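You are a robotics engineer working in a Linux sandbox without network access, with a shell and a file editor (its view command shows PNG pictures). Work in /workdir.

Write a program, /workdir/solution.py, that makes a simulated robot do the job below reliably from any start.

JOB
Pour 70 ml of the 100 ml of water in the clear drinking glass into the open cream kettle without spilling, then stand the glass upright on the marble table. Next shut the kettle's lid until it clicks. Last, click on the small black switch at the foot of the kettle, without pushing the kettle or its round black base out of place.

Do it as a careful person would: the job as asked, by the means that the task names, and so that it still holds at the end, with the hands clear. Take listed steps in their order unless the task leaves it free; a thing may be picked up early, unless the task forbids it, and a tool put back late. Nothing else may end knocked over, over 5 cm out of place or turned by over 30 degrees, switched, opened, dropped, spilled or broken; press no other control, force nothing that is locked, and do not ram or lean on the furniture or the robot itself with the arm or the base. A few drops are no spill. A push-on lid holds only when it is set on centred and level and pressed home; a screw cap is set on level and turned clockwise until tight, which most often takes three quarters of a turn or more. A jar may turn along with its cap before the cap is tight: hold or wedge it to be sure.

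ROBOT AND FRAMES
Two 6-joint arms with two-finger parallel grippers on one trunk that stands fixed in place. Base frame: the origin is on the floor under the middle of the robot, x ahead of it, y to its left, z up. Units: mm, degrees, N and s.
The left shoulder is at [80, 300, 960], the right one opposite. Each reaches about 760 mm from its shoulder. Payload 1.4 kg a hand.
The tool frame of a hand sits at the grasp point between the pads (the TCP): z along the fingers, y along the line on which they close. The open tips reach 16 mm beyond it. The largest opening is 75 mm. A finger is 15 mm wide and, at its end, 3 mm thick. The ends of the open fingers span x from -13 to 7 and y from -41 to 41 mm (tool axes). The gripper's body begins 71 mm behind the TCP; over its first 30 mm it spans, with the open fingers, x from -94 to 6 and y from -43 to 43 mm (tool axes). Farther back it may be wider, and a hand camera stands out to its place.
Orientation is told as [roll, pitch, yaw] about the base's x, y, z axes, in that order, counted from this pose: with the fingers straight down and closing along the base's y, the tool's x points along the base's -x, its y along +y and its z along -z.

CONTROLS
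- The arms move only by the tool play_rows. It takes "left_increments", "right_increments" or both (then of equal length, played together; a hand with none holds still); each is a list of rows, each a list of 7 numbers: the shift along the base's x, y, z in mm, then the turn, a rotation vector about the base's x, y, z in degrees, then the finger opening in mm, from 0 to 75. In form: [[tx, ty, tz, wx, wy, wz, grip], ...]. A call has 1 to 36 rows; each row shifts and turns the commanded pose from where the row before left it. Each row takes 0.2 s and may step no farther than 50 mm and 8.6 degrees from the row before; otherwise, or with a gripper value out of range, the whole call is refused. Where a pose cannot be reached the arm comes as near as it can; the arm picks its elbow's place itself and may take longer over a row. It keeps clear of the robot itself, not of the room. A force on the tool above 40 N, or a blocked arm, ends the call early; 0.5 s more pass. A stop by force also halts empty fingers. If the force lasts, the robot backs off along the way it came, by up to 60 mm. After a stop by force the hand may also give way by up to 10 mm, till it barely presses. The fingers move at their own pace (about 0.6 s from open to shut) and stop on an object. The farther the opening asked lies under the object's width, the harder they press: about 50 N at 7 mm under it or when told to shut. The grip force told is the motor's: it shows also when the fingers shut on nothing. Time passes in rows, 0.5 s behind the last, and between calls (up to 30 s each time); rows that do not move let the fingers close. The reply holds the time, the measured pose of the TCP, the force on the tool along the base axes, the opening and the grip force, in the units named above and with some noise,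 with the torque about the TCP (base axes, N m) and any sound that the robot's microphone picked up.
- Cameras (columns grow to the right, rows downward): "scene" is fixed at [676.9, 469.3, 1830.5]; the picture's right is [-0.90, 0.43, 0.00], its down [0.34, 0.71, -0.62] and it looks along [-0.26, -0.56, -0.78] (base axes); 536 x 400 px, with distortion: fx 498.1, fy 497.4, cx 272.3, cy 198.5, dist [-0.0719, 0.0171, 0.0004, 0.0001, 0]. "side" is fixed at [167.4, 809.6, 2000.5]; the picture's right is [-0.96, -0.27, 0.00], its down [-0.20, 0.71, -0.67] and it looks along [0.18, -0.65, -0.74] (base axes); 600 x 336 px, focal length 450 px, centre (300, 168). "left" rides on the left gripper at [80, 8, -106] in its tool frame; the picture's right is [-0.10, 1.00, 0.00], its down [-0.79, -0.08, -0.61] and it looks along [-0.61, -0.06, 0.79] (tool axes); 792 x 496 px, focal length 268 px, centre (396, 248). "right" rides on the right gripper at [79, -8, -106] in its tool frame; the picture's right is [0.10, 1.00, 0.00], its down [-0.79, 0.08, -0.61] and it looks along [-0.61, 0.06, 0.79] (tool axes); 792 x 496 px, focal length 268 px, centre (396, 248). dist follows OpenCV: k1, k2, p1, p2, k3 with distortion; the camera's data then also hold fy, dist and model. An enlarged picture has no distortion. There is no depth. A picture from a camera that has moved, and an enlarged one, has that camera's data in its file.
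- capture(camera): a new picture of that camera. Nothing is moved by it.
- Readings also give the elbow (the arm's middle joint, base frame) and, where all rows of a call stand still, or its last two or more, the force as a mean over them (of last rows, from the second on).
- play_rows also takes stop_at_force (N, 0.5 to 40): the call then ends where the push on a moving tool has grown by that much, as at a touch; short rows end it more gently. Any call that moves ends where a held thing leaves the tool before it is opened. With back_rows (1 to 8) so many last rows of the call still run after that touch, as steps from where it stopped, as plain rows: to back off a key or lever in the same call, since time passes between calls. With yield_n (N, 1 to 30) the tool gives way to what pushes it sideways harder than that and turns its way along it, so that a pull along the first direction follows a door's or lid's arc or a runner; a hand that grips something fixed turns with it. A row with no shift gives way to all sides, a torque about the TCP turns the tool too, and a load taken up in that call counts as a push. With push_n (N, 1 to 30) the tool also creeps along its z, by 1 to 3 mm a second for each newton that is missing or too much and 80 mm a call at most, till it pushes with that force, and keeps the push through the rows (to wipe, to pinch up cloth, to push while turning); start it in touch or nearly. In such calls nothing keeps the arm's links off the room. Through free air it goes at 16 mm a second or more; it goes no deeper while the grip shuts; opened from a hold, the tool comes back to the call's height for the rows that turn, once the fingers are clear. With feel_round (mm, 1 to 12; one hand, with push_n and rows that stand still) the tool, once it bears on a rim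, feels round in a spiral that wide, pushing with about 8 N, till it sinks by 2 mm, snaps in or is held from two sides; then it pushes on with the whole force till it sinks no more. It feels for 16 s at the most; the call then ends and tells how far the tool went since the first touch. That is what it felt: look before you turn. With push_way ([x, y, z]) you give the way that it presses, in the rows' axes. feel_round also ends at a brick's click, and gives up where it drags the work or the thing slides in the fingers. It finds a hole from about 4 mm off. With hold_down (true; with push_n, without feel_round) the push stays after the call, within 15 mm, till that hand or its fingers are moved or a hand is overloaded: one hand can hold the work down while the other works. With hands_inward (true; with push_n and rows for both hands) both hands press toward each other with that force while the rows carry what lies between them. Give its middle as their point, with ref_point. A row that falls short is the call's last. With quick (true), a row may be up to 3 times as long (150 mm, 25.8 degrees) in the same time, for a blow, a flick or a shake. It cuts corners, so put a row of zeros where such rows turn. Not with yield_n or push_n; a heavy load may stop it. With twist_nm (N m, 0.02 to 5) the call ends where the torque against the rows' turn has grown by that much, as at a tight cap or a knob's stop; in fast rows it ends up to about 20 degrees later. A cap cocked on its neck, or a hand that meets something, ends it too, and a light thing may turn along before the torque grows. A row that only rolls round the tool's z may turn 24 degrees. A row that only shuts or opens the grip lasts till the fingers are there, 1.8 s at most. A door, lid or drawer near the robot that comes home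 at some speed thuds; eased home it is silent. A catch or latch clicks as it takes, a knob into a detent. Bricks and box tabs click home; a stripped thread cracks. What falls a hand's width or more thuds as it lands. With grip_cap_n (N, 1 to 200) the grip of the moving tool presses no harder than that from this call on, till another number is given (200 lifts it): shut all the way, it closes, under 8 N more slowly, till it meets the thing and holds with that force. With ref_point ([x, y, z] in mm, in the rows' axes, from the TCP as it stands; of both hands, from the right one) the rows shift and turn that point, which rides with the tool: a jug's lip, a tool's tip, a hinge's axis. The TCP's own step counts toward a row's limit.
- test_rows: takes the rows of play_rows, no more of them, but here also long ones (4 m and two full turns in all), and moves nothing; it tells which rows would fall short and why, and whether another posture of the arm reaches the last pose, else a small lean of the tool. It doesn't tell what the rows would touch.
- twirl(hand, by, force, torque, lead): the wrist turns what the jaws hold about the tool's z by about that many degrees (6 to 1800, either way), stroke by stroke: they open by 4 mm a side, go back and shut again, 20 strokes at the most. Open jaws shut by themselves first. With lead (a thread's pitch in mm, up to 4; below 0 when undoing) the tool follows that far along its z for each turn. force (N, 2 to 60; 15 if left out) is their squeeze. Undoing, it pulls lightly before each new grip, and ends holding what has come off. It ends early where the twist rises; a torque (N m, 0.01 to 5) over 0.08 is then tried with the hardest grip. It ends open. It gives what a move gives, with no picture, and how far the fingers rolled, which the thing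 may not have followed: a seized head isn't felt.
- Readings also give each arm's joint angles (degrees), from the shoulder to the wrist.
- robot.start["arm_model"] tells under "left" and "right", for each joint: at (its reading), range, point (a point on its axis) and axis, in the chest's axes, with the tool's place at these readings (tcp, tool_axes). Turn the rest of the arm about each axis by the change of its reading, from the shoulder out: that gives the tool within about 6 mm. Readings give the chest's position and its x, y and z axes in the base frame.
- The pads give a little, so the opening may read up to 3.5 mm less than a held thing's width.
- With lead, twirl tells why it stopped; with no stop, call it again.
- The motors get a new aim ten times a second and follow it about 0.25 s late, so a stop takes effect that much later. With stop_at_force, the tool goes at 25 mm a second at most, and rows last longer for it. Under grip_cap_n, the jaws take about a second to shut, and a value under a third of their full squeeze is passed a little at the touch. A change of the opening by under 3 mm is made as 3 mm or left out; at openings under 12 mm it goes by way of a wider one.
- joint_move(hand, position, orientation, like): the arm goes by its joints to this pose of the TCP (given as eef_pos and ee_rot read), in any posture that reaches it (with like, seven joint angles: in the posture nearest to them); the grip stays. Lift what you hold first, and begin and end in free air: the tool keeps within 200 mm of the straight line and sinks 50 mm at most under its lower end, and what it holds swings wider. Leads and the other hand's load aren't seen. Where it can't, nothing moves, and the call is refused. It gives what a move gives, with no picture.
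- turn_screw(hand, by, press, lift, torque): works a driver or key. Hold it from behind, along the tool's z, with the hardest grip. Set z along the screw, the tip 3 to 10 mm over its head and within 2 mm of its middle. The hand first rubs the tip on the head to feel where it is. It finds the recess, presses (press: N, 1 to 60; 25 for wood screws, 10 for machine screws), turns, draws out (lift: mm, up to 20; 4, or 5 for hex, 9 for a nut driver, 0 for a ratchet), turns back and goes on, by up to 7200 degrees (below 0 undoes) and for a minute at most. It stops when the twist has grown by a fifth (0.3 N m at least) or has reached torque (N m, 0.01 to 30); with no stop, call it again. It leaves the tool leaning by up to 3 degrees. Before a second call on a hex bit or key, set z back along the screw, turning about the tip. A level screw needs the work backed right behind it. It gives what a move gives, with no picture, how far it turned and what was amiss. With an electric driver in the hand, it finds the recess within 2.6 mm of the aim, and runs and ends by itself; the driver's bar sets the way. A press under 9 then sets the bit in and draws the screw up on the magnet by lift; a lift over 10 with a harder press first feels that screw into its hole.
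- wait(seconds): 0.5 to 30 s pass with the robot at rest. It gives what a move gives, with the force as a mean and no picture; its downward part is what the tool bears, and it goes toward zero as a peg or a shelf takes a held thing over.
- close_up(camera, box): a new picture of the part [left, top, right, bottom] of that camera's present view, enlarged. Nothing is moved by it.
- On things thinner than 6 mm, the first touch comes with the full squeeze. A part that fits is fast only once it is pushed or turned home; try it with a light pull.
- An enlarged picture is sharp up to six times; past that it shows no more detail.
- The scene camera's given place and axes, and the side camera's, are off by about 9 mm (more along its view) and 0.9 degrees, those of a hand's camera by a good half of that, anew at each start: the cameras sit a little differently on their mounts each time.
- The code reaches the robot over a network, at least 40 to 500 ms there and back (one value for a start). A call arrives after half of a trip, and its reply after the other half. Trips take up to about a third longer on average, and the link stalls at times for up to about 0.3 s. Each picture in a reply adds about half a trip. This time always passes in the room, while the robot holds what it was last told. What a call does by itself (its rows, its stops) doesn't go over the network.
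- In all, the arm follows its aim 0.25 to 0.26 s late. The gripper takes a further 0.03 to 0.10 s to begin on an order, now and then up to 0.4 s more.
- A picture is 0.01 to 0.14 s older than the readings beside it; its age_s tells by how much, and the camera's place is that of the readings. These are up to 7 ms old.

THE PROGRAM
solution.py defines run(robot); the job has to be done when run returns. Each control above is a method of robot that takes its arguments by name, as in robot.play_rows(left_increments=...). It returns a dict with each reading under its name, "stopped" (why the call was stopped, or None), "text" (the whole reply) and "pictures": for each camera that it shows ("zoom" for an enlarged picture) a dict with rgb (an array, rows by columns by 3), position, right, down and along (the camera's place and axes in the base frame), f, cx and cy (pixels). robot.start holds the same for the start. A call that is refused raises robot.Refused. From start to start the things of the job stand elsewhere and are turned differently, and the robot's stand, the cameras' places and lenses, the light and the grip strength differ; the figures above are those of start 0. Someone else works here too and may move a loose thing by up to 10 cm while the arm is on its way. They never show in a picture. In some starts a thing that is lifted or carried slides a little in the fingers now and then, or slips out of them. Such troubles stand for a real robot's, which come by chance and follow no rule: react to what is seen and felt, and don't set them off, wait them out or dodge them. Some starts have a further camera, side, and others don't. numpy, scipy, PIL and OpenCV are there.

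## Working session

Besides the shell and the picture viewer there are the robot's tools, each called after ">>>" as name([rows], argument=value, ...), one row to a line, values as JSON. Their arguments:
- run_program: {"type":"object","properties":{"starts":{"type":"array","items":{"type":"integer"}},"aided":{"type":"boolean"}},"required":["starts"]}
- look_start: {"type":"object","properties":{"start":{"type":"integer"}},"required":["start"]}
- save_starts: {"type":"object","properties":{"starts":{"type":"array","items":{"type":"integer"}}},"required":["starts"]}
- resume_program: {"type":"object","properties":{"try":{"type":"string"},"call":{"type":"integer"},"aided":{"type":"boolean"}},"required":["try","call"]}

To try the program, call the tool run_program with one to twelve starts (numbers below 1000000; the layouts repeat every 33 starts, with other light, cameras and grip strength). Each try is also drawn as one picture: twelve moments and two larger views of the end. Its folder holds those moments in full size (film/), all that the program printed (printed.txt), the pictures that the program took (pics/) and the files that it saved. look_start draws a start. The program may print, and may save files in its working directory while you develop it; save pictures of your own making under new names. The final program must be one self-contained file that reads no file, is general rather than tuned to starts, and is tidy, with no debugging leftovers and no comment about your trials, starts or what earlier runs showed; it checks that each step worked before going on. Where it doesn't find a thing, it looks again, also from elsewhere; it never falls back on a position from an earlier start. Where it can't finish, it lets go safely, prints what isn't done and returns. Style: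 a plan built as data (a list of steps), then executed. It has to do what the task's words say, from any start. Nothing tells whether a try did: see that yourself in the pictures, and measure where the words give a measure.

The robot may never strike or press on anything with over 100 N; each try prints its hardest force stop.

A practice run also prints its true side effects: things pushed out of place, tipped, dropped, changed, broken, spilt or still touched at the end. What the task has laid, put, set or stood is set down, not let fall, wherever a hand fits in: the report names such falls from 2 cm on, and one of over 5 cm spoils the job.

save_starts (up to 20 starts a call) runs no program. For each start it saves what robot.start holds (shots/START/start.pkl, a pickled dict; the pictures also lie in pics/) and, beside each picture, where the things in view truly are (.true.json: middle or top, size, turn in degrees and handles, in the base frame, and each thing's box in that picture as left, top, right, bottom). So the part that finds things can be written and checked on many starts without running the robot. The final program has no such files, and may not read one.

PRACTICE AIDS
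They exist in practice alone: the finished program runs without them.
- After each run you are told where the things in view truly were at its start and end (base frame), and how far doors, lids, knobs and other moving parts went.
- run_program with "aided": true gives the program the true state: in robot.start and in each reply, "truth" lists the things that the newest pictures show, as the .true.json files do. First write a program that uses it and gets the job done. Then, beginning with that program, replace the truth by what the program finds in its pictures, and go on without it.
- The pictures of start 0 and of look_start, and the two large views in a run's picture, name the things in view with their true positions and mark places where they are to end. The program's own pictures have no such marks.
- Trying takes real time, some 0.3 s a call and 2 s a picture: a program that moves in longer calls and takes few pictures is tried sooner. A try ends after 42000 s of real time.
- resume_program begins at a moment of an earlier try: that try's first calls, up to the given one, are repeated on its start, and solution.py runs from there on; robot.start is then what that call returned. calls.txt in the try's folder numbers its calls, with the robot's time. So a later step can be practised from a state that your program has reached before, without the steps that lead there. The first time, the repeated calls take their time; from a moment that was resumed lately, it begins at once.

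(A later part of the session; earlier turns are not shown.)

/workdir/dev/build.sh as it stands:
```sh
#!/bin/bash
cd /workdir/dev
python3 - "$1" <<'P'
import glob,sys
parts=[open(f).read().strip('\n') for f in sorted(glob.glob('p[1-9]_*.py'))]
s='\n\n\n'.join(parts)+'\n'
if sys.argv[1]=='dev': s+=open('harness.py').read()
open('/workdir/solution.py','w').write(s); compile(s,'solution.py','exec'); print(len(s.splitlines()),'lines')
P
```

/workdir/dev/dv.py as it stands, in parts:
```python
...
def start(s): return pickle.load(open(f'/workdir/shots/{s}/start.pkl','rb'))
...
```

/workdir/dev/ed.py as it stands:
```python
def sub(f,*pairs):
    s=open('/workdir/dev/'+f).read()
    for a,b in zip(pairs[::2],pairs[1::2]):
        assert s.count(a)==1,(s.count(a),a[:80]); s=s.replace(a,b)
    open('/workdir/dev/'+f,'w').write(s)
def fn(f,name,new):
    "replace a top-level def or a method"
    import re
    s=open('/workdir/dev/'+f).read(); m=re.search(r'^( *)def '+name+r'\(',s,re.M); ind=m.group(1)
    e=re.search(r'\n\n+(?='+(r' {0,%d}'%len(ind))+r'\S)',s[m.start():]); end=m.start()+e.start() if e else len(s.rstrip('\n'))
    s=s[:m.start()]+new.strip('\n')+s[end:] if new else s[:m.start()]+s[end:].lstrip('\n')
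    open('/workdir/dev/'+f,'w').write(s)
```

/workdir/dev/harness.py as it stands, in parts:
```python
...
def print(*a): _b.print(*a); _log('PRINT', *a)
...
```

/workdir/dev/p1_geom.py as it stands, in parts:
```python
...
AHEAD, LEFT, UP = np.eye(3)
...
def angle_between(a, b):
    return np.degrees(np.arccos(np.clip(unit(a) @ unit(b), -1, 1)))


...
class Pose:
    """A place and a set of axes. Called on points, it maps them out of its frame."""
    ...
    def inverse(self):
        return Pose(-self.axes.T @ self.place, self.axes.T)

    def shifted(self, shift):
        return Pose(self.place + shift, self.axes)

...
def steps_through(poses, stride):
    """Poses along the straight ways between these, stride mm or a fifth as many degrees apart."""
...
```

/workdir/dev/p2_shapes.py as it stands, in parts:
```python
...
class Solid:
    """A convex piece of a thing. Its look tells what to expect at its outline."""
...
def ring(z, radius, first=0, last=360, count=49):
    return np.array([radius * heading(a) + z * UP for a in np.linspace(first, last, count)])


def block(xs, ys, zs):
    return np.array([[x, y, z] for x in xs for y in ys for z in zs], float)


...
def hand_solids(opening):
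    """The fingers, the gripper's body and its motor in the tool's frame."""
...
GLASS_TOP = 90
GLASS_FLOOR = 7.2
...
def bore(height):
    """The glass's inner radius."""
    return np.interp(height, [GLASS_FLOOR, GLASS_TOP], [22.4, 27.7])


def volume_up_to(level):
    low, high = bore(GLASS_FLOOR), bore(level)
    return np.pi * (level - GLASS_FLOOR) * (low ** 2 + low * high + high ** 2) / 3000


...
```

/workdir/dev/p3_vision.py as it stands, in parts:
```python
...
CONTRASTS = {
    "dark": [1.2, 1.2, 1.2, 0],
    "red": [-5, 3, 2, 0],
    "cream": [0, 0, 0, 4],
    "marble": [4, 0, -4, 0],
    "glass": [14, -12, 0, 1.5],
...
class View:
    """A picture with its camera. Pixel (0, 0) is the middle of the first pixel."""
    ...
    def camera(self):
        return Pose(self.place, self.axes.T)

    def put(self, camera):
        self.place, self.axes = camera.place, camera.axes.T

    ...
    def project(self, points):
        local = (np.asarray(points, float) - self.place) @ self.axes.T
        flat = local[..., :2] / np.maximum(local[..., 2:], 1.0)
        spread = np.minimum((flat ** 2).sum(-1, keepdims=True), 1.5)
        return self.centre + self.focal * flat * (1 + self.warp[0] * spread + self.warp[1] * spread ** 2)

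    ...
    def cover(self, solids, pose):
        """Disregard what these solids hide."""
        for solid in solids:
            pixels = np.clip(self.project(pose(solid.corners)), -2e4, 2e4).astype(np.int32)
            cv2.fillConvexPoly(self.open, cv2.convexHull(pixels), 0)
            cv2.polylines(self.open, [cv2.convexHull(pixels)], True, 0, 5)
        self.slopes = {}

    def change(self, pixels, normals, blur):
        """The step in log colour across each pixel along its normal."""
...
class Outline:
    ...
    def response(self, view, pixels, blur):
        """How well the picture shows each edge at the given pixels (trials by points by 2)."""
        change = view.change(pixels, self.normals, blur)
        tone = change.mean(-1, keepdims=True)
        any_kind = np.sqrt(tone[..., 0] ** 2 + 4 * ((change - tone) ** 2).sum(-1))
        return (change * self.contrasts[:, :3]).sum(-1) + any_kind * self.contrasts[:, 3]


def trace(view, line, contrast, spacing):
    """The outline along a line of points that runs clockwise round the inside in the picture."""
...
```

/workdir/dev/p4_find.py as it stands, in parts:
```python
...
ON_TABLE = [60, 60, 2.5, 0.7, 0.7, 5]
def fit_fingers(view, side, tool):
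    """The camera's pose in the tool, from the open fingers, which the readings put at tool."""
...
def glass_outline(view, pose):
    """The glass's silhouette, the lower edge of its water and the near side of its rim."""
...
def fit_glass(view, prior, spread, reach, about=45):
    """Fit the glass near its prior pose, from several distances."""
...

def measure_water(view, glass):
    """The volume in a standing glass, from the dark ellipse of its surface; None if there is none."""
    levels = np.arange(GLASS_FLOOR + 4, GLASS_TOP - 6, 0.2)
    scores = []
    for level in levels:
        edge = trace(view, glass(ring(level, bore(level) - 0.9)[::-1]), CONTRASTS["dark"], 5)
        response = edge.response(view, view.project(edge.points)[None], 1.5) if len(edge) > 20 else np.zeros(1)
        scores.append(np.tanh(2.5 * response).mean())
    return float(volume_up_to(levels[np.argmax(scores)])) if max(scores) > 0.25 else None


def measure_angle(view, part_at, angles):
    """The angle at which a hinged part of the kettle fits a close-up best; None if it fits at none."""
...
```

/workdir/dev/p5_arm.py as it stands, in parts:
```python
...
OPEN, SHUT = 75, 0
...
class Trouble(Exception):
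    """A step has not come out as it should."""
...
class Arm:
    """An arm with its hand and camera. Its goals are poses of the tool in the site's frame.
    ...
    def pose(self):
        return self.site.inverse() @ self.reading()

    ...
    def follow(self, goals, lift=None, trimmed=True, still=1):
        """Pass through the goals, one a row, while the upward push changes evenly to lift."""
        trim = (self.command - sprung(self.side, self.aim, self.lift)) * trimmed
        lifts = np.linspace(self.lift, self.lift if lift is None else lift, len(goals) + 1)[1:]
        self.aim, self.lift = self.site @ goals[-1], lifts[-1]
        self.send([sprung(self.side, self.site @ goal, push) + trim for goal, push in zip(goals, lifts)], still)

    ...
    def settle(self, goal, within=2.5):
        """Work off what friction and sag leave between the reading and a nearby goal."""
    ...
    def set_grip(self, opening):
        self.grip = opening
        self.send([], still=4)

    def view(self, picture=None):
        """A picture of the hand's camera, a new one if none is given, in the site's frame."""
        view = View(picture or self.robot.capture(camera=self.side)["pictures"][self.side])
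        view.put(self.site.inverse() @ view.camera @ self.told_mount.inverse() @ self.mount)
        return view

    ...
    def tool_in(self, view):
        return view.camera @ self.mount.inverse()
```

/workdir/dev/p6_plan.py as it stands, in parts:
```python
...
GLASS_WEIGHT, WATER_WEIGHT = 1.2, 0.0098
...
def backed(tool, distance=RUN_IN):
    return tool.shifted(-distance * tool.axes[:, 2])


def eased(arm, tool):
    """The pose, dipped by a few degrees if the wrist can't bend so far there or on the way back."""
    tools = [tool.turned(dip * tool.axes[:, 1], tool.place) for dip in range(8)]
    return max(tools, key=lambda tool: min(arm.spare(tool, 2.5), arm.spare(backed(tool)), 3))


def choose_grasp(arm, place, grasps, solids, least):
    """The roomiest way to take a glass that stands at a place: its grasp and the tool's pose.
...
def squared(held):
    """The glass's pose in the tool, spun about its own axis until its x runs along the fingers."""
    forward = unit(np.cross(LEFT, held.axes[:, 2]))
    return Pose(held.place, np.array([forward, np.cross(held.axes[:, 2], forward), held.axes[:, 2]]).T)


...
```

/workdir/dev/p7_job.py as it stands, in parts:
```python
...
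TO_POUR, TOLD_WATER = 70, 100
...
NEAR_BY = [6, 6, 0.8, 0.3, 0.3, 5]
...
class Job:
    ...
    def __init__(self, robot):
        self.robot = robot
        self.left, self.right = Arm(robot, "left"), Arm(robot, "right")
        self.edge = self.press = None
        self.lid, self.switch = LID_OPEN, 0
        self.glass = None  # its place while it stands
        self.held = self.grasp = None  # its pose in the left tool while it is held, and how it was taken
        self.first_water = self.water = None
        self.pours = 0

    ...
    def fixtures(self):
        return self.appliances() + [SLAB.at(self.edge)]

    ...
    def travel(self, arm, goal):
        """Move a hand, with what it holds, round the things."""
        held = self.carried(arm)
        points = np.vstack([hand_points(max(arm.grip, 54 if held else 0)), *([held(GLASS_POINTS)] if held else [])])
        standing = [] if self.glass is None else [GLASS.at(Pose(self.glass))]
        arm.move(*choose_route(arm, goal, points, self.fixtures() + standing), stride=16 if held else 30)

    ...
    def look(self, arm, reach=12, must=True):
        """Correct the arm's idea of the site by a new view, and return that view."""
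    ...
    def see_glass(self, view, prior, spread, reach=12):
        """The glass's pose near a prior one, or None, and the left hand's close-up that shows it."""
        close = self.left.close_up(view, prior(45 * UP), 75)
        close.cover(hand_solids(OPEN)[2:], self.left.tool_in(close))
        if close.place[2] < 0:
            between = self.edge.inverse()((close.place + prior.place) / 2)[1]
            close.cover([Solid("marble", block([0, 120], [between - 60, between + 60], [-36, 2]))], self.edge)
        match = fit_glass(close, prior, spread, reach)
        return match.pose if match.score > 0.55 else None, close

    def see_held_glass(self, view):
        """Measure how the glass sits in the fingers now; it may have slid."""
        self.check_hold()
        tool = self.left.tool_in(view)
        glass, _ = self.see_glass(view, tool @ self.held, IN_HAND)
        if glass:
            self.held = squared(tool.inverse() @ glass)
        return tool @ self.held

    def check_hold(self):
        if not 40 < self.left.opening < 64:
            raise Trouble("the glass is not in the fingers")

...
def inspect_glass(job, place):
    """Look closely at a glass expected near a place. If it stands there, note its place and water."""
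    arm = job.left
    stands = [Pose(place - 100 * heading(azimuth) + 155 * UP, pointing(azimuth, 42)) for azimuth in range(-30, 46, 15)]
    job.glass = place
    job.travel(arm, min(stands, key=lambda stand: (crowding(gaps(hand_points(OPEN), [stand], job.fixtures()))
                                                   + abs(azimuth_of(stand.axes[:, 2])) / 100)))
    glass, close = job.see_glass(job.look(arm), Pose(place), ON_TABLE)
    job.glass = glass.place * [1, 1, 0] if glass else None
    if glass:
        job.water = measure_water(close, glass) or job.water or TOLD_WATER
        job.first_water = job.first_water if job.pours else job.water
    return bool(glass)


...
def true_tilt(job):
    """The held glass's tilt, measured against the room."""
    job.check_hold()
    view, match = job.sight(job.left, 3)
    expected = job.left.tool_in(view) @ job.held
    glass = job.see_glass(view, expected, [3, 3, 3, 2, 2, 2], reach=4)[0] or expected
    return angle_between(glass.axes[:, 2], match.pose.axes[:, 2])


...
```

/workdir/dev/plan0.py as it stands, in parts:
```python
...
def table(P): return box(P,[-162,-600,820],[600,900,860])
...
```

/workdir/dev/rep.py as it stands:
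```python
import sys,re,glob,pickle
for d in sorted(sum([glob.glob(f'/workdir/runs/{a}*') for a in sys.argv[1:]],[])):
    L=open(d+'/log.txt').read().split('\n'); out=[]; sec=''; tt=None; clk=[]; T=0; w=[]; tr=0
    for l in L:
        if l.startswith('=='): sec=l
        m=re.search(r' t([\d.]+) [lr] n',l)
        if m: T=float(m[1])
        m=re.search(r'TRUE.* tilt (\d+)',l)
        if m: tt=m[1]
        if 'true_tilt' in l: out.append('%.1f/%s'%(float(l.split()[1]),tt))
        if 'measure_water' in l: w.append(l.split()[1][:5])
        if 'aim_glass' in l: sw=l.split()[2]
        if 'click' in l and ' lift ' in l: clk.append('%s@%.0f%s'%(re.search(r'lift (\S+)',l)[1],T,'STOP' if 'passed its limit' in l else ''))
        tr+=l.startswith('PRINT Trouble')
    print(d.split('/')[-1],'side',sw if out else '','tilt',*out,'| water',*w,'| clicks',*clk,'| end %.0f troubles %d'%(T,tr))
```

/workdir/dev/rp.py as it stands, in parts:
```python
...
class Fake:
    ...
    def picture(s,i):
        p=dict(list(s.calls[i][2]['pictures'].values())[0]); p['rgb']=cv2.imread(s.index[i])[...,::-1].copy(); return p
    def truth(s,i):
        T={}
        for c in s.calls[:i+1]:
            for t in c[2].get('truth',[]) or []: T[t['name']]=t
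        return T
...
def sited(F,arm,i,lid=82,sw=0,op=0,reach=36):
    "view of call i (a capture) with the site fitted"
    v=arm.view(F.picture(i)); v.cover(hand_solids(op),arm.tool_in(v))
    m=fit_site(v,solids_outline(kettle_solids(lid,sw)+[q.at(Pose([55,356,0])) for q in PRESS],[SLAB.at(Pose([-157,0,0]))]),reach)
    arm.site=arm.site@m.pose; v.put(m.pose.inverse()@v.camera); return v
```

>>> run_program(starts=[71,74,73,86,93,97], aided=true)

```text
start 71: the program ran to its end; ended at 186 s after 120 calls; force stops 0; side effects: none; picture: runs/014_start71/film.png
truly, at the start (base frame, mm): table glass middle [567.0, 57.0, 905.0], turned 5.0 degrees; kettle middle [680.0, -113.0, 974.0], turned -90.0 degrees; marble table top [950.0, 150.0, 860.0], turned 90.0 degrees; kettle lid middle [681.0, -135.0, 1132.0], turned to 82.0 degrees (shut 0.0, open 82.0); kettle switch middle [583.0, -137.0, 898.0], turned to 0.0 degrees (shut 0.0, open 14.0); kettle base middle [680.0, -82.0, 871.0], turned -90.0 degrees; sandwich press switch middle [599.0, 160.0, 888.0], turned to -7.0 degrees (shut -7.0, open 7.0); toaster browning dial middle [562.0, -480.0, 898.0], turned to 100.0 degrees (shut 0.0, open 250.0); sandwich press plate middle [713.0, 270.0, 953.0], turned to -0.0 degrees (shut 0.0, open 100.0); toaster lever middle [671.0, -450.0, 986.0], slid to -0.0 (shut 0.0, open 76.0); sandwich press middle [736.0, 270.0, 894.0], turned -90.0 degrees; toaster middle [702.0, -450.0, 955.0], turned -90.0 degrees; blender speed dial middle [577.0, 700.0, 945.0], turned to 0.0 degrees (shut 0.0, open 120.0)
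truly, at the end (base frame, mm): table glass middle [579.0, 54.0, 905.0], turned 8.0 degrees; kettle middle [680.0, -113.0, 974.0], turned -90.0 degrees; marble table top [950.0, 150.0, 860.0], turned 90.0 degrees; kettle lid middle [681.0, -85.0, 1075.0], turned to -0.0 degrees (shut 0.0, open 82.0); kettle switch middle [585.0, -137.0, 889.0], turned to 14.0 degrees (shut 0.0, open 14.0); kettle base middle [680.0, -82.0, 871.0], turned -90.0 degrees; toaster cancel button middle [565.0, -420.0, 898.0], slid to -0.0 (shut 0.0, open 2.0); toaster browning dial middle [562.0, -480.0, 898.0], turned to 100.0 degrees (shut 0.0, open 250.0); sandwich press switch middle [599.0, 160.0, 888.0], turned to -7.0 degrees (shut -7.0, open 7.0); toaster lever middle [671.0, -450.0, 986.0], slid to -0.0 (shut 0.0, open 76.0); sandwich press plate middle [713.0, 270.0, 953.0], turned to -0.0 degrees (shut 0.0, open 100.0); toaster middle [702.0, -450.0, 955.0], turned -90.0 degrees; sandwich press middle [736.0, 270.0, 894.0], turned -90.0 degrees
truly, parts that move: kettle lid turns from 0 (shut) to 82 (open) degrees: 82 at the start, -0 to 82 on the way, -0 at the end; kettle switch turns from 0 (shut) to 14 (open) degrees: 0 at the start, 0 to 14 on the way, 14 at the end; sandwich press switch turns from -7 (shut) to 7 (open) degrees: -7 at the start, -7 to -7 on the way, -7 at the end; toaster browning dial turns from 0 (shut) to 250 (open) degrees: 100 at the start, 100 to 100 on the way, 100 at the end; sandwich press plate turns from 0 (shut) to 100 (open) degrees: -0 at the start, -0 to -0 on the way, -0 at the end; toaster lever slides from 0 (shut) to 76 (open) mm: -0 at the start, -0 to -0 on the way, -0 at the end; blender speed dial turns from 0 (shut) to 120 (open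) degrees: 0 at the start, 0 to 0 on the way, 0 at the end; toaster cancel button slides from 0 (shut) to 2 (open) mm: -0 at the start, -0 to -0 on the way, -0 at the end
Poured 69 ml; 31 ml are left in the glass.
Done: the water is in the kettle, the lid is latched and the switch is on.

start 74: the program ran to its end; ended at 173 s after 103 calls; force stops 0; side effects: none; picture: runs/014_start74/film.png
truly, at the start (base frame, mm): table glass middle [553.0, 161.0, 905.0], turned -168.0 degrees; kettle middle [680.0, -63.0, 974.0], turned -90.0 degrees; marble table top [950.0, 200.0, 860.0], turned 90.0 degrees; kettle lid middle [681.0, -85.0, 1132.0], turned to 82.0 degrees (shut 0.0, open 82.0); kettle switch middle [583.0, -87.0, 898.0], turned to 0.0 degrees (shut 0.0, open 14.0); kettle base middle [680.0, -32.0, 871.0], turned -90.0 degrees; toaster browning dial middle [562.0, -430.0, 898.0], turned to 100.0 degrees (shut 0.0, open 250.0); toaster lever middle [671.0, -400.0, 986.0], slid to -0.0 (shut 0.0, open 76.0); sandwich press plate middle [713.0, 320.0, 953.0], turned to -0.0 degrees (shut 0.0, open 100.0); toaster middle [702.0, -400.0, 955.0], turned -90.0 degrees; sandwich press middle [736.0, 320.0, 894.0], turned -90.0 degrees
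truly, at the end (base frame, mm): table glass middle [574.0, 103.0, 905.0], turned -177.0 degrees; kettle middle [680.0, -63.0, 974.0], turned -90.0 degrees; marble table top [950.0, 200.0, 860.0], turned 90.0 degrees; kettle lid middle [681.0, -35.0, 1075.0], turned to -0.0 degrees (shut 0.0, open 82.0); kettle switch middle [585.0, -87.0, 889.0], turned to 14.0 degrees (shut 0.0, open 14.0); kettle base middle [680.0, -32.0, 871.0], turned -90.0 degrees; toaster cancel button middle [565.0, -370.0, 898.0], slid to -0.0 (shut 0.0, open 2.0); toaster browning dial middle [562.0, -430.0, 898.0], turned to 100.0 degrees (shut 0.0, open 250.0); sandwich press switch middle [599.0, 210.0, 888.0], turned to -7.0 degrees (shut -7.0, open 7.0); toaster lever middle [671.0, -400.0, 986.0], slid to -0.0 (shut 0.0, open 76.0); sandwich press plate middle [713.0, 320.0, 953.0], turned to -0.0 degrees (shut 0.0, open 100.0); toaster middle [702.0, -400.0, 955.0], turned -90.0 degrees; sandwich press middle [736.0, 320.0, 894.0], turned -90.0 degrees
truly, parts that move: kettle lid turns from 0 (shut) to 82 (open) degrees: 82 at the start, -0 to 82 on the way, -0 at the end; kettle switch turns from 0 (shut) to 14 (open) degrees: 0 at the start, 0 to 14 on the way, 14 at the end; toaster browning dial turns from 0 (shut) to 250 (open) degrees: 100 at the start, 100 to 100 on the way, 100 at the end; toaster lever slides from 0 (shut) to 76 (open) mm: -0 at the start, -0 to -0 on the way, -0 at the end; sandwich press plate turns from 0 (shut) to 100 (open) degrees: -0 at the start, -0 to -0 on the way, -0 at the end; toaster cancel button slides from 0 (shut) to 2 (open) mm: -0 at the start, -0 to -0 on the way, -0 at the end; sandwich press switch turns from -7 (shut) to 7 (open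) degrees: -7 at the start, -7 to -7 on the way, -7 at the end
Poured 69 ml; 32 ml are left in the glass.
Done: the water is in the kettle, the lid is latched and the switch is on.

start 73: the program ran to its end; ended at 188 s after 104 calls; force stops 0; side effects: none; picture: runs/014_start73/film.png
truly, at the start (base frame, mm): table glass middle [464.0, 55.0, 905.0], turned -14.0 degrees; kettle middle [580.0, -113.0, 974.0], turned -90.0 degrees; marble table top [850.0, 150.0, 860.0], turned 90.0 degrees; kettle lid middle [581.0, -135.0, 1132.0], turned to 82.0 degrees (shut 0.0, open 82.0); kettle switch middle [483.0, -137.0, 898.0], turned to 0.0 degrees (shut 0.0, open 14.0); kettle base middle [580.0, -82.0, 871.0], turned -90.0 degrees; toaster cancel button middle [465.0, -420.0, 898.0], slid to -0.0 (shut 0.0, open 2.0); toaster browning dial middle [462.0, -480.0, 898.0], turned to 100.0 degrees (shut 0.0, open 250.0); sandwich press switch middle [499.0, 160.0, 888.0], turned to -7.0 degrees (shut -7.0, open 7.0); toaster lever middle [571.0, -450.0, 986.0], slid to -0.0 (shut 0.0, open 76.0); toaster middle [602.0, -450.0, 955.0], turned -90.0 degrees; sandwich press plate middle [613.0, 270.0, 953.0], turned to -0.0 degrees (shut 0.0, open 100.0); sandwich press middle [636.0, 270.0, 894.0], turned -90.0 degrees; toaster cord middle [827.0, -349.0, 873.0]; blender speed dial middle [477.0, 700.0, 945.0], turned to 0.0 degrees (shut 0.0, open 120.0)
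truly, at the end (base frame, mm): table glass middle [466.0, 58.0, 905.0], turned -13.0 degrees; kettle middle [580.0, -113.0, 974.0], turned -90.0 degrees; marble table top [850.0, 150.0, 860.0], turned 90.0 degrees; kettle lid middle [581.0, -85.0, 1075.0], turned to -0.0 degrees (shut 0.0, open 82.0); kettle switch middle [484.0, -137.0, 889.0], turned to 14.0 degrees (shut 0.0, open 14.0); kettle base middle [580.0, -82.0, 871.0], turned -90.0 degrees; toaster cancel button middle [465.0, -420.0, 898.0], slid to -0.0 (shut 0.0, open 2.0); toaster browning dial middle [462.0, -480.0, 898.0], turned to 100.0 degrees (shut 0.0, open 250.0); sandwich press switch middle [499.0, 160.0, 888.0], turned to -7.0 degrees (shut -7.0, open 7.0); toaster lever middle [571.0, -450.0, 986.0], slid to -0.0 (shut 0.0, open 76.0); sandwich press plate middle [613.0, 270.0, 953.0], turned to -0.0 degrees (shut 0.0, open 100.0); toaster middle [602.0, -450.0, 955.0], turned -90.0 degrees; sandwich press middle [636.0, 270.0, 894.0], turned -90.0 degrees; blender speed dial middle [477.0, 700.0, 945.0], turned to 0.0 degrees (shut 0.0, open 120.0)
truly, parts that move: kettle lid turns from 0 (shut) to 82 (open) degrees: 82 at the start, -0 to 82 on the way, -0 at the end; kettle switch turns from 0 (shut) to 14 (open) degrees: 0 at the start, 0 to 14 on the way, 14 at the end; toaster cancel button slides from 0 (shut) to 2 (open) mm: -0 at the start, -0 to -0 on the way, -0 at the end; toaster browning dial turns from 0 (shut) to 250 (open) degrees: 100 at the start, 100 to 100 on the way, 100 at the end; sandwich press switch turns from -7 (shut) to 7 (open) degrees: -7 at the start, -7 to -7 on the way, -7 at the end; toaster lever slides from 0 (shut) to 76 (open) mm: -0 at the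 start, -0 to -0 on the way, -0 at the end; sandwich press plate turns from 0 (shut) to 100 (open) degrees: -0 at the start, -0 to -0 on the way, -0 at the end; blender speed dial turns from 0 (shut) to 120 (open) degrees: 0 at the start, 0 to 0 on the way, 0 at the end
Poured 69 ml; 32 ml are left in the glass.
Done: the water is in the kettle, the lid is latched and the switch is on.

start 86: the program ran to its end; ended at 178 s after 108 calls; force stops 0; side effects: none; picture: runs/014_start86/film.png
truly, at the start (base frame, mm): table glass middle [553.0, 167.0, 905.0], turned -94.0 degrees; kettle middle [680.0, -63.0, 974.0], turned -90.0 degrees; marble table top [950.0, 200.0, 860.0], turned 90.0 degrees; kettle lid middle [681.0, -85.0, 1132.0], turned to 82.0 degrees (shut 0.0, open 82.0); kettle switch middle [583.0, -87.0, 898.0], turned to 0.0 degrees (shut 0.0, open 14.0); kettle base middle [680.0, -32.0, 871.0], turned -90.0 degrees; toaster browning dial middle [562.0, -430.0, 898.0], turned to 100.0 degrees (shut 0.0, open 250.0); toaster lever middle [671.0, -400.0, 986.0], slid to -0.0 (shut 0.0, open 76.0); sandwich press plate middle [713.0, 320.0, 953.0], turned to -0.0 degrees (shut 0.0, open 100.0); toaster middle [702.0, -400.0, 955.0], turned -90.0 degrees; sandwich press middle [736.0, 320.0, 894.0], turned -90.0 degrees
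truly, at the end (base frame, mm): table glass middle [579.0, 97.0, 905.0], turned -103.0 degrees; kettle middle [680.0, -64.0, 974.0], turned -90.0 degrees; marble table top [950.0, 200.0, 860.0], turned 90.0 degrees; kettle lid middle [680.0, -36.0, 1075.0], turned to -0.0 degrees (shut 0.0, open 82.0); kettle switch middle [584.0, -87.0, 889.0], turned to 14.0 degrees (shut 0.0, open 14.0); kettle base middle [680.0, -32.0, 871.0], turned -90.0 degrees; toaster cancel button middle [565.0, -370.0, 898.0], slid to -0.0 (shut 0.0, open 2.0); toaster browning dial middle [562.0, -430.0, 898.0], turned to 100.0 degrees (shut 0.0, open 250.0); sandwich press switch middle [599.0, 210.0, 888.0], turned to -7.0 degrees (shut -7.0, open 7.0); toaster lever middle [671.0, -400.0, 986.0], slid to -0.0 (shut 0.0, open 76.0); sandwich press plate middle [713.0, 320.0, 953.0], turned to -0.0 degrees (shut 0.0, open 100.0); toaster middle [702.0, -400.0, 955.0], turned -90.0 degrees; sandwich press middle [736.0, 320.0, 894.0], turned -90.0 degrees
truly, parts that move: kettle lid turns from 0 (shut) to 82 (open) degrees: 82 at the start, -0 to 82 on the way, -0 at the end; kettle switch turns from 0 (shut) to 14 (open) degrees: 0 at the start, 0 to 14 on the way, 14 at the end; toaster browning dial turns from 0 (shut) to 250 (open) degrees: 100 at the start, 100 to 100 on the way, 100 at the end; toaster lever slides from 0 (shut) to 76 (open) mm: -0 at the start, -0 to -0 on the way, -0 at the end; sandwich press plate turns from 0 (shut) to 100 (open) degrees: -0 at the start, -0 to -0 on the way, -0 at the end; toaster cancel button slides from 0 (shut) to 2 (open) mm: -0 at the start, -0 to -0 on the way, -0 at the end; sandwich press switch turns from -7 (shut) to 7 (open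) degrees: -7 at the start, -7 to -7 on the way, -7 at the end
Poured 67 ml; 34 ml are left in the glass.
Done: the water is in the kettle, the lid is latched and the switch is on.

start 93: the program ran to its end; ended at 218 s after 114 calls; force stops 0; side effects: none; picture: runs/014_start93/film.png
truly, at the start (base frame, mm): table glass middle [505.0, 179.0, 905.0], turned -93.0 degrees; kettle middle [630.0, -63.0, 974.0], turned -90.0 degrees; marble table top [900.0, 200.0, 860.0], turned 90.0 degrees; kettle lid middle [631.0, -85.0, 1132.0], turned to 82.0 degrees (shut 0.0, open 82.0); kettle switch middle [533.0, -87.0, 898.0], turned to 0.0 degrees (shut 0.0, open 14.0); kettle base middle [630.0, -32.0, 871.0], turned -90.0 degrees; toaster browning dial middle [512.0, -430.0, 898.0], turned to 100.0 degrees (shut 0.0, open 250.0); toaster lever middle [621.0, -400.0, 986.0], slid to -0.0 (shut 0.0, open 76.0); toaster middle [652.0, -400.0, 955.0], turned -90.0 degrees; sandwich press plate middle [663.0, 320.0, 953.0], turned to -0.0 degrees (shut 0.0, open 100.0); sandwich press middle [686.0, 320.0, 894.0], turned -90.0 degrees
truly, at the end (base frame, mm): table glass middle [524.0, 105.0, 905.0], turned -106.0 degrees; kettle middle [630.0, -63.0, 974.0], turned -90.0 degrees; marble table top [900.0, 200.0, 860.0], turned 90.0 degrees; kettle lid middle [631.0, -35.0, 1075.0], turned to -0.0 degrees (shut 0.0, open 82.0); kettle switch middle [534.0, -87.0, 889.0], turned to 14.0 degrees (shut 0.0, open 14.0); kettle base middle [630.0, -32.0, 871.0], turned -90.0 degrees; toaster cancel button middle [515.0, -370.0, 898.0], slid to -0.0 (shut 0.0, open 2.0); toaster browning dial middle [512.0, -430.0, 898.0], turned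 to 100.0 degrees (shut 0.0, open 250.0); sandwich press switch middle [549.0, 210.0, 888.0], turned to -7.0 degrees (shut -7.0, open 7.0); toaster lever middle [621.0, -400.0, 986.0], slid to -0.0 (shut 0.0, open 76.0); sandwich press plate middle [663.0, 320.0, 953.0], turned to -0.0 degrees (shut 0.0, open 100.0); toaster middle [652.0, -400.0, 955.0], turned -90.0 degrees; sandwich press middle [686.0, 320.0, 894.0], turned -90.0 degrees
truly, parts that move: kettle lid turns from 0 (shut) to 82 (open) degrees: 82 at the start, -0 to 82 on the way, -0 at the end; kettle switch turns from 0 (shut) to 14 (open) degrees: 0 at the start, 0 to 14 on the way, 14 at the end; toaster browning dial turns from 0 (shut) to 250 (open) degrees: 100 at the start, 100 to 100 on the way, 100 at the end; toaster lever slides from 0 (shut) to 76 (open) mm: -0 at the start, -0 to -0 on the way, -0 at the end; sandwich press plate turns from 0 (shut) to 100 (open) degrees: -0 at the start, -0 to -0 on the way, -0 at the end; sandwich press switch turns from -7 (shut) to 7 (open) degrees: -7 at the start, -7 to -7 on the way, -7 at the end; toaster cancel button slides from 0 (shut) to 2 (open) mm: -0 at the start, -0 to -0 on the way, -0 at the end
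Poured 75 ml; 26 ml are left in the glass.
Done: the water is in the kettle, the lid is latched and the switch is on.

start 97: the program ran to its end; ended at 201 s after 118 calls; force stops 0; side effects: none; picture: runs/014_start97/film.png
truly, at the start (base frame, mm): table glass middle [570.0, 61.0, 905.0], turned -9.0 degrees; kettle middle [680.0, -113.0, 974.0], turned -90.0 degrees; marble table top [950.0, 150.0, 860.0], turned 90.0 degrees; kettle lid middle [681.0, -135.0, 1132.0], turned to 82.0 degrees (shut 0.0, open 82.0); kettle switch middle [583.0, -137.0, 898.0], turned to 0.0 degrees (shut 0.0, open 14.0); kettle base middle [680.0, -82.0, 871.0], turned -90.0 degrees; toaster cancel button middle [565.0, -420.0, 898.0], slid to -0.0 (shut 0.0, open 2.0); sandwich press switch middle [599.0, 160.0, 888.0], turned to -7.0 degrees (shut -7.0, open 7.0); toaster browning dial middle [562.0, -480.0, 898.0], turned to 100.0 degrees (shut 0.0, open 250.0); sandwich press plate middle [713.0, 270.0, 953.0], turned to -0.0 degrees (shut 0.0, open 100.0); toaster lever middle [671.0, -450.0, 986.0], slid to -0.0 (shut 0.0, open 76.0); sandwich press middle [736.0, 270.0, 894.0], turned -90.0 degrees; toaster middle [702.0, -450.0, 955.0], turned -90.0 degrees; blender speed dial middle [577.0, 700.0, 945.0], turned to 0.0 degrees (shut 0.0, open 120.0)
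truly, at the end (base frame, mm): table glass middle [573.0, 52.0, 905.0], turned -3.0 degrees; kettle middle [680.0, -113.0, 974.0], turned -90.0 degrees; marble table top [950.0, 150.0, 860.0], turned 90.0 degrees; kettle lid middle [681.0, -85.0, 1075.0], turned to -0.0 degrees (shut 0.0, open 82.0); kettle switch middle [585.0, -137.0, 889.0], turned to 14.0 degrees (shut 0.0, open 14.0); kettle base middle [680.0, -82.0, 871.0], turned -90.0 degrees; toaster cancel button middle [565.0, -420.0, 898.0], slid to -0.0 (shut 0.0, open 2.0); toaster browning dial middle [562.0, -480.0, 898.0], turned to 100.0 degrees (shut 0.0, open 250.0); sandwich press switch middle [599.0, 160.0, 888.0], turned to -7.0 degrees (shut -7.0, open 7.0); toaster lever middle [671.0, -450.0, 986.0], slid to -0.0 (shut 0.0, open 76.0); sandwich press plate middle [713.0, 270.0, 953.0], turned to -0.0 degrees (shut 0.0, open 100.0); toaster middle [702.0, -450.0, 955.0], turned -90.0 degrees; sandwich press middle [736.0, 270.0, 894.0], turned -90.0 degrees
truly, parts that move: kettle lid turns from 0 (shut) to 82 (open) degrees: 82 at the start, -0 to 82 on the way, -0 at the end; kettle switch turns from 0 (shut) to 14 (open) degrees: 0 at the start, 0 to 14 on the way, 14 at the end; toaster cancel button slides from 0 (shut) to 2 (open) mm: -0 at the start, -0 to -0 on the way, -0 at the end; sandwich press switch turns from -7 (shut) to 7 (open) degrees: -7 at the start, -7 to -7 on the way, -7 at the end; toaster browning dial turns from 0 (shut) to 250 (open) degrees: 100 at the start, 100 to 100 on the way, 100 at the end; sandwich press plate turns from 0 (shut) to 100 (open) degrees: -0 at the start, -0 to -0 on the way, -0 at the end; toaster lever slides from 0 (shut) to 76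 (open) mm: -0 at the start, -0 to -0 on the way, -0 at the end; blender speed dial turns from 0 (shut) to 120 (open) degrees: 0 at the start, 0 to 0 on the way, 0 at the end
Trouble in 'check the water': the glass does not stand where it was put.
Poured 71 ml; 29 ml are left in the glass.
Done: the water is in the kettle, the lid is latched and the switch is on.
```

```bash
cd /workdir/dev; python3 rep.py 014; cd ../runs; awk '/== check the water/{f=1} f' 014_start97/log.txt | grep -E "fit_glass|guess|PRINT|close_up" | cut -c1-170 | head -8; echo; awk '/== press the lid/{f=1} f' 014_start86/log.txt | grep -E " r n" | cut -c1-150 | head -30; grep -h "fit_glass" 01[34]_*/log.txt | awk '{print $2}' | sort -n | head -12 | tr '\n' ' '
```

```text
014_start71 side 78 tilt 70.7/70 72.9/73 | water 100.1 31.25 | clicks -14.5@128 -6.5@166 | end 186 troubles 0
014_start73 side 70 tilt 70.1/69 73.2/72 | water 100.6 31.95 | clicks -14.5@135 -4.5@166 | end 188 troubles 0
014_start74 side 75 tilt 70.5/71 72.9/73 | water 100.1 31.60 | clicks -7.5@121 -6.5@152 | end 173 troubles 0
014_start86 side 72 tilt 71.8/71 72.4/72 | water 100.6 34.06 | clicks -14.5@128 -4.5@157 | end 178 troubles 0
014_start93 side 70 tilt 70.2/70 71.9/73 73.0/74 | water 100.6 25.70 | clicks -7.5@155 -4.5@194 | end 218 troubles 0
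014_start97 side 80 tilt 70.1/71 73.0/73 | water 100.6 29.16 29.16 | clicks -7.5@147 -6.5@179 | end 200 troubles 1
  #55 close_up left TRUE glass [-107.  134.   45.] tilt 0
      fit_glass 0.53 n273 centre [-105.9  133.4   45.1] lean 0.7 moved [-0.3 -1.8  0.1 -0.6 -0.4  5.6] (0.5s)
PRINT Trouble in 'check the water': the glass does not stand where it was put.
      guess_glass [([-106.0, 134.0, -0.0], 0.76), ([-74.0, 134.0, 6.0], 0.65), ([-86.0, 134.0, 4.0], 0.62)] (0.5s)
  #63 close_up left TRUE glass [-107.  134.   45.] tilt 0
      fit_glass 0.59 n272 centre [-106.2  134.3   45.3] lean 0.2 moved [-0.3  0.1  0.3  0.1  0.2 -0.4] (0.5s)
  #66 close_up left TRUE glass [-107.  134.   45.] tilt 0
      fit_glass 0.59 n272 centre [-105.9  134.2   44.8] lean 0.4 moved [ 0.2 -0.1 -0.2  0.1  0.4  1. ] (0.6s)

  #66 t109.9 r n1 at [-35.   21.2 254.1] miss [-1.4 -0.6  2.1 -0.3  0.  -0. ] lift 0.0 open 0.0 F [ 0.6 -0.   1.6]  
  #67 t110.9 r n1 at [-33.9  21.8 253. ] miss [-0.4 -0.9  1.  -0.1  0.1 -0. ] lift 0.0 open 0.0 F [-5.8 -3.4 -3.2]  
  #69 t113.2 r n2 at [-32.8  25.2 248.1] miss [ 0.6  2.3 -4.  -0.3  0.1  0. ] lift 0.0 open 0.0 F [5.6 3.8 2.4]  
  #70 t114.2 r n1 at [-33.8  22.7 249.7] miss [-0.2 -0.2 -2.3  0.   0.3 -0.1] lift 0.0 open 0.0 F [3.3 2.8 0.1]  
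  #72 t116.4 r n2 at [-33.5  22.2 242.5] miss [ 0.1 -0.5  3.5  0.1 -0.   0.3] lift 0.0 open 0.0 F [5.3 3.6 1.1]  
  #73 t117.4 r n1 at [-33.7  22.9 238.7] miss [-0.2  0.1 -0.3 -0.1 -0.2 -0.2] lift 0.0 open 0.0 F [5.  2.4 0.7]  
  #74 t119.2 r n4 at [-33.   23.6 231.1] miss [ 0.5  0.8 -2.9 -0.1 -0.1 -0.1] lift -4.0 open 0.0 F [4.4 2.4 6.7]  
  #76 t122.2 r n4 at [-36.4  24.  228.6] miss [-3.   0.9 -5.4 -0.2  0.6  0.3] lift -7.5 open 0.0 F [-0.4 -0.4  7.5]  
  #78 t125.0 r n4 at [-33.2  25.5 229.2] miss [ 0.2  2.6 -4.9  0.4 -0.1  0.1] lift -11.0 open 0.0 F [-0.1 -0.3  9.4]  
  #80 t128.0 r n4 at [-32.2  24.3 227.4] miss [ 1.1  1.4 -6.7  0.1  0.2  0.1] lift -14.5 open 0.0 F [ 2.2  1.2 14. ]  ['heard: click']
  #81 t132.1 r n16 at [-32.   22.8 238.3] miss [ 1.6  0.2  4.2 -0.1 -0.6 -0. ] lift 0.0 open 0.0 F [7.7 3.8 2. ]  
  #82 t133.5 r n3 at [-34.   22.5 271. ] miss [-0.4 -0.2  2.  -0.3 -0.2 -0. ] lift 0.0 open 0.0 F [1.1 0.1 0.7]  
  #84 t139.6 r n11 at [-239.4 -149.5  185.7] miss [ 0.6  0.6  0.7  0.   0.  -0.1] lift 0.0 open 0.0 F [2.9 1.3 1.4]  
  #89 t146.4 r n6 at [-130.5  -73.4  100.2] miss [-0.8  1.2  1.4  0.1 -0.1  0.3] lift 0.0 open 0.0 F [-5.7 -1.5 -1.5]  
  #91 t149.1 r n4 at [-105.   -59.9   72.9] miss [-0.3 -0.3  1.  -0.   0.2  0.2] lift 0.0 open 0.0 F [-4.3 -2.3 -0.2]  
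  #94 t152.5 r n2 at [-103.7  -59.5   59.6] miss [ 1.   0.1  0.8  0.1 -0.2 -0.2] lift 0.0 open 0.0 F [-1.7 -0.8  1.2]  
  #95 t154.3 r n4 at [-104.7  -60.5   55.6] miss [ 0.  -0.8  1.8 -0.2 -0.  -0.4] lift -2.5 open 0.0 F [-1.1 -1.   4.2]  
  #97 t157.1 r n4 at [-107.8  -62.9   46.2] miss [-3.  -3.3 -7.6 -0.7  1.2 -0.5] lift -4.5 open 0.0 F [-0.3  0.2  4.9]  ['heard: click']
  #98 t159.1 r n6 at [-104.2  -61.1   52. ] miss [ 0.6 -1.4 -1.8 -0.2  0.4  0. ] lift 0.0 open 0.0 F [ 4.2  1.5 -0.8]  
  #99 t160.6 r n3 at [-104.9  -60.8   85.1] miss [-0.2 -1.2 -3.7 -0.4  0.7  0. ] lift 0.0 open 0.0 F [ 0.1 -0.1 -3.1]  
  #101 t165.5 r n7 at [-238.8 -149.5  185.5] miss [ 1.2  0.5  0.5  0.2 -0.2 -0.1] lift 0.0 open 0.0 F [2.1 1.5 0.8]  
  #107 t174.8 r n4 at [-272.  -152.2  209.6] miss [ 0.3 -0.5  1.1  0.1 -0.1  0.2] lift 0.0 open 0.0 F [ 0.6 -0.2 -1.4]  
  #108 t177.8 r n6 at [-390.9 -260.6  151.4] miss [-1.8 -0.1  2.   0.  -0.3 -0. ] lift 0.0 open 0.0 F [-0.5  2.7 -1.9]  
0.53 0.55 0.59 0.59 0.60 0.60 0.60 0.62 0.62 0.62 0.62 0.62 
```

```bash
cd /workdir/dev; export OPENBLAS_NUM_THREADS=1; cat > t_neg.py <<'E'
from rp import *
import re
# cache the standing-glass close-ups with their corrected cameras
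out=[]
for d in sorted(sum([glob.glob(f'/workdir/runs/{a}*') for a in sys.argv[1:]],[])):
    run=d[14:]; F=Fake(run); arm=Arm(F,'left'); v=arm.view(F.start['pictures']['left']); arm.mount=fit_fingers(v,'left',arm.tool_in(v)).pose
    from lay import LAY
    K=LAY[int(run.split('start')[1])%33][0]; n=0
    for i,(nm,kw,r) in enumerate(F.calls):
        if nm!='close_up' or kw['camera']!='left' or F.calls[i-1][0]!='capture' or r.get('left_opening',F.calls[i-2][2].get('left_opening',0))<66: continue
        g=F.truth(i)['table glass']; G=np.array(g['centre'])-K-[0,0,905]
        arm.site=Pose(K+[0,0,860]); arm.reply=F.calls[i-2][2]; dist=np.linalg.norm((arm.pose.place-G)[:2])
        if dist<30: continue
        sited(F,arm,i-1,op=75,reach=36); c=arm.view(F.picture(i)); out.append((run,i,c.camera.place,c.camera.axes,arm.mount.place,arm.mount.axes,G)); n+=1
        if n>=5: break
pickle.dump(out,open('/tmp/neg.pkl','wb')); print(len(out))
E
python3 t_neg.py 012 013_start6 013_start70 014
cat > t_neg2.py <<'E'
from rp import *
def scores(view,pose,blur=1.0):
    e=glass_outline(view,pose); px=view.project(e.points)+blur*np.array([-1,0,1])[:,None,None]*e.normals
    r=e.response(view,px,blur); ch=view.change(view.project(e.points)[None],e.normals,2.0)[0]; tint=ch@np.array([14,-12,0.])
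    return np.clip(r.max(0),0,1).mean(), np.clip(r[1],-1,1).mean(), np.tanh(tint/.4).mean(), len(e)
Fs={};P=[];N=[]
for run,i,cp,ca,mp,ma,G in pickle.load(open('/tmp/neg.pkl','rb')):
    F=Fs.setdefault(run,None) or Fake(run); Fs[run]=F
    c=View(F.picture(i)); c.put(Pose(cp,ca)); c.cover(hand_solids(75)[2:],c.camera@Pose(mp,ma).inverse()); edge=Pose([-157,0,0])
    if c.place[2]<0: b=(c.place[1]+G[1])/2; c.cover([Solid("marble",block([0,120],[b-60,b+60],[-36,2]))],edge)
    low=c.place[2]<20; sp=[6,6,.8,.3,.3,5] if low else [60,60,2.5,.7,.7,5]
    m=fit_glass(c,Pose(G),sp,12); P.append((low,*scores(c,m.pose),run,i))
    for sh in([0,45,0],[0,-35,0],[0,80,0],[70,0,0],[-50,30,0],[45,30,0]):
        n=fit_glass(c,Pose(G+sh),sp,12)
        if n.count>30 and np.linalg.norm(n.pose.place-m.pose.place)>15: N.append((low,*scores(c,n.pose),sh[0],sh[1]))
np.set_printoptions(precision=2)
for low in(0,1):
    p=np.array([x[1:5] for x in P if x[0]==low]); n=np.array([x[1:7] for x in N if x[0]==low])
    print('low' if low else 'high',len(p),'pos pct 0,10,50',*np.percentile(p,[0,10,50],axis=0))
    for sh in([0,45],[0,-35],[0,80],[70,0],[-50,30],[45,30]):
        k=n[(n[:,4:]==sh).all(1)]
        if len(k): print('   neg',sh,len(k),'50,100',*np.percentile(k[:,:3],[50,100],axis=0))
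E
python3 t_neg2.py
```

```text
43
high 32 pos pct 0,10,50 [  0.55   0.47   0.4  234.  ] [  0.59   0.51   0.57 240.9 ] [  0.68   0.61   0.69 272.5 ]
   neg [0, 45] 32 50,100 [0.28 0.18 0.15] [0.4  0.28 0.32]
   neg [0, -35] 32 50,100 [0.2  0.13 0.14] [0.38 0.28 0.23]
   neg [0, 80] 32 50,100 [0.33 0.22 0.21] [0.57 0.44 0.38]
   neg [70, 0] 32 50,100 [0.39 0.32 0.36] [0.49 0.43 0.46]
   neg [-50, 30] 32 50,100 [0.32 0.23 0.27] [0.56 0.4  0.56]
   neg [45, 30] 32 50,100 [0.32 0.22 0.18] [0.53 0.42 0.44]
low 11 pos pct 0,10,50 [  0.74   0.67   0.63 104.  ] [  0.78   0.68   0.71 114.  ] [  0.84   0.74   0.82 126.  ]
   neg [0, 45] 11 50,100 [0.27 0.15 0.13] [0.38 0.23 0.21]
   neg [0, -35] 11 50,100 [0.24 0.16 0.13] [0.34 0.2  0.24]
   neg [0, 80] 11 50,100 [0.34 0.23 0.21] [0.46 0.28 0.27]
   neg [70, 0] 11 50,100 [0.52 0.44 0.47] [0.81 0.74 0.81]
   neg [-50, 30] 11 50,100 [0.35 0.24 0.22] [0.42 0.29 0.25]
   neg [45, 30] 11 50,100 [0.3  0.2  0.14] [0.63 0.53 0.65]
```

```bash
cd /workdir/dev; export OPENBLAS_NUM_THREADS=1; cat > t_neg3.py <<'E'
from rp import *
def wscore(view,glass):
    levels=np.arange(GLASS_FLOOR+4,GLASS_TOP-6,0.4); S=[]
    for level in levels:
        edge=trace(view,glass(ring(level,bore(level)-0.9)[::-1]),CONTRASTS["dark"],5)
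        S.append(np.tanh(2.5*edge.response(view,view.project(edge.points)[None],1.5)).mean() if len(edge)>20 else 0)
    S=np.array(S); k=S.argmax(); return round(S[k],2),round(float(volume_up_to(levels[k]))),round(S[abs(levels-levels[k])>4].max(),2)
Fs={};P=[];N=[]
for run,i,cp,ca,mp,ma,G in pickle.load(open('/tmp/neg.pkl','rb')):
    F=Fs.setdefault(run,None) or Fake(run); Fs[run]=F
    c=View(F.picture(i)); c.put(Pose(cp,ca)); c.cover(hand_solids(75)[2:],c.camera@Pose(mp,ma).inverse())
    if c.place[2]<110: continue
    m=fit_glass(c,Pose(G),ON_TABLE,12); P.append((round(m.score,2),*wscore(c,m.pose),*(m.pose.place-G).round().astype(int).tolist()))
    for sh in([0,80,0],[70,0,0],[-50,30,0],[45,30,0]):
        n=fit_glass(c,Pose(G+sh),ON_TABLE,12)
        if n.score>.43 and np.linalg.norm(n.pose.place-m.pose.place)>15: N.append((round(n.score,2),*wscore(c,n.pose)))
print([tuple(map(float,p)) for p in sorted(P,key=lambda p:p[1])][:12]); print([tuple(map(float,p)) for p in sorted(N,key=lambda p:-p[1])][:10])
E
python3 t_neg3.py; cd ../runs; for d in 01[2-4]_*; do echo -n "$d "; grep -m3 -o "TRUE glass [^]]*]" $d/log.txt | uniq | tr '\n' ' '; echo; done | awk 'NF>8'
```

```text
[(0.71, 0.36, 101.0, 0.11, 0.0, 1.0, 0.0), (0.76, 0.42, 101.0, 0.13, 0.0, 1.0, 0.0), (0.73, 0.42, 101.0, 0.14, 0.0, 1.0, 0.0), (0.62, 0.56, 28.0, 0.14, 1.0, 0.0, 0.0), (0.62, 0.6, 95.0, 0.15, 17.0, -1.0, -3.0), (0.72, 0.61, 32.0, 0.15, 1.0, 0.0, -1.0), (0.71, 0.66, 101.0, 0.18, 1.0, 0.0, -1.0), (0.76, 0.67, 26.0, 0.18, 1.0, 1.0, 0.0), (0.79, 0.68, 31.0, 0.15, 0.0, 1.0, 0.0), (0.77, 0.68, 34.0, 0.12, 1.0, 0.0, -1.0), (0.64, 0.69, 31.0, 0.12, 1.0, 0.0, -1.0), (0.6, 0.7, 101.0, 0.13, 0.0, -1.0, 0.0)]
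[(0.57, 0.53, 8.0, 0.42), (0.43, 0.51, 148.0, 0.38), (0.45, 0.49, 86.0, 0.28), (0.43, 0.48, 135.0, 0.39), (0.44, 0.32, 149.0, 0.26), (0.43, 0.3, 143.0, 0.28), (0.44, 0.19, 80.0, 0.13), (0.49, 0.17, 38.0, 0.13), (0.47, 0.14, 114.0, 0.11), (0.56, 0.12, 58.0, 0.09)]
```

```bash
cd /workdir/dev; export OPENBLAS_NUM_THREADS=1; python3 - <<'E'
from ed import *
fn('p4_find.py','measure_water','''
def measure_water(view, glass):
    """The volume in a standing glass, from the dark ellipse of its surface; None if none stands out."""
    levels = np.arange(GLASS_FLOOR + 4, GLASS_TOP - 6, 0.2)
    scores = np.zeros(len(levels))
    for index, level in enumerate(levels):
        edge = trace(view, glass(ring(level, bore(level) - 0.9)[::-1]), CONTRASTS["dark"], 5)
        if len(edge) > 20:
            scores[index] = np.tanh(2.5 * edge.response(view, view.project(edge.points)[None], 1.5)).mean()
    level = levels[scores.argmax()]
    return float(volume_up_to(level)) if scores.max() > max(0.2, 2 * scores[abs(levels - level) > 4].max()) else None
''')
sub('p7_job.py','''        """The glass's pose near a prior one, or None, and the left hand's close-up that shows it."""''',
'''        """The glass's best fit near a prior pose, and the left hand's close-up that shows it."""''',
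'''        match = fit_glass(close, prior, spread, reach)
        return match.pose if match.score > 0.55 else None, close
''','''        return fit_glass(close, prior, spread, reach), close
''',
'''        if glass:
            self.held = squared(tool.inverse() @ glass)
''','''        if glass.score > 0.5:
            self.held = squared(tool.inverse() @ glass.pose)
''',
'''    job.glass = glass.place * [1, 1, 0] if glass else None
    if glass:
        job.water = measure_water(close, glass) or job.water or TOLD_WATER
        job.first_water = job.first_water if job.pours else job.water
    return bool(glass)
''','''    water = measure_water(close, glass.pose)
    if glass.score < (0.42 if water else 0.6):
        job.glass = None
        return False
    job.glass, job.water = glass.pose.place * [1, 1, 0], water or job.water
    job.first_water = job.first_water if job.pours else job.water
    return True
''',
'''self.first_water = self.water = None''','''self.first_water = self.water = TOLD_WATER''',
'''    glass = job.see_glass(view, expected, [3, 3, 3, 2, 2, 2], reach=4)[0] or expected
    return angle_between(glass.axes[:, 2], match.pose.axes[:, 2])
''','''    glass, _ = job.see_glass(view, expected, [3, 3, 3, 2, 2, 2], reach=4)
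    return angle_between((glass.pose if glass.score > 0.5 else expected).axes[:, 2], match.pose.axes[:, 2])
''')
fn('p7_job.py','pick_up','''
def confirm_glass(job, view, spread, reach):
    """See that the glass still stands at its place, correct that, and tell by how much."""
    glass, _ = job.see_glass(view, Pose(job.glass), spread, reach)
    if glass.score < 0.5:
        raise Trouble("the glass is no longer where it stood")
    shift = glass.pose.place - job.glass
    job.glass = glass.pose.place * [1, 1, 0]
    return np.linalg.norm(shift)


def pick_up(job, grasps, least):
    """Take the standing glass, aiming anew on the way in, and lift it just clear of the table."""
    arm = job.left
    choice = choose_grasp(arm, job.glass, grasps, job.fixtures(), least)
    if not choice:
        raise Trouble("there is no room to take the glass")
    grasp, tool = choice
    arm.grip = grasp.opening
    job.travel(arm, backed(tool))
    for _ in range(3):
        shift = confirm_glass(job, job.look(arm, must=False), NEAR_BY, 12)
        tool = eased(arm, Pose(job.glass + grasp.height * UP, tool.axes))
        arm.settle(backed(tool))
        if shift < 9:
            break
    arm.follow(steps_through([backed(tool), tool], 10))
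    arm.settle(tool)
    confirm_glass(job, arm.view(), [3, 3, 1.5, 0.5, 0.5, 5], 6)
    tool = tool.shifted(tool.axes[:, 1] * (tool.axes[:, 1] @ (job.glass - tool.place)))
    arm.settle(tool)
    job.held = squared(arm.pose.inverse() @ Pose(tool.place * [1, 1, 0]))
    job.glass, job.grasp = None, grasp
    arm.set_grip(SHUT)
    job.check_hold()
    arm.follow(steps_through([tool, tool.shifted(15 * UP)], 2), lift=GLASS_WEIGHT + WATER_WEIGHT * job.water)
    arm.settle(tool.shifted(15 * UP), within=4)
    job.check_hold()
''')
E
./build.sh dev
```

```text
1409 lines
```

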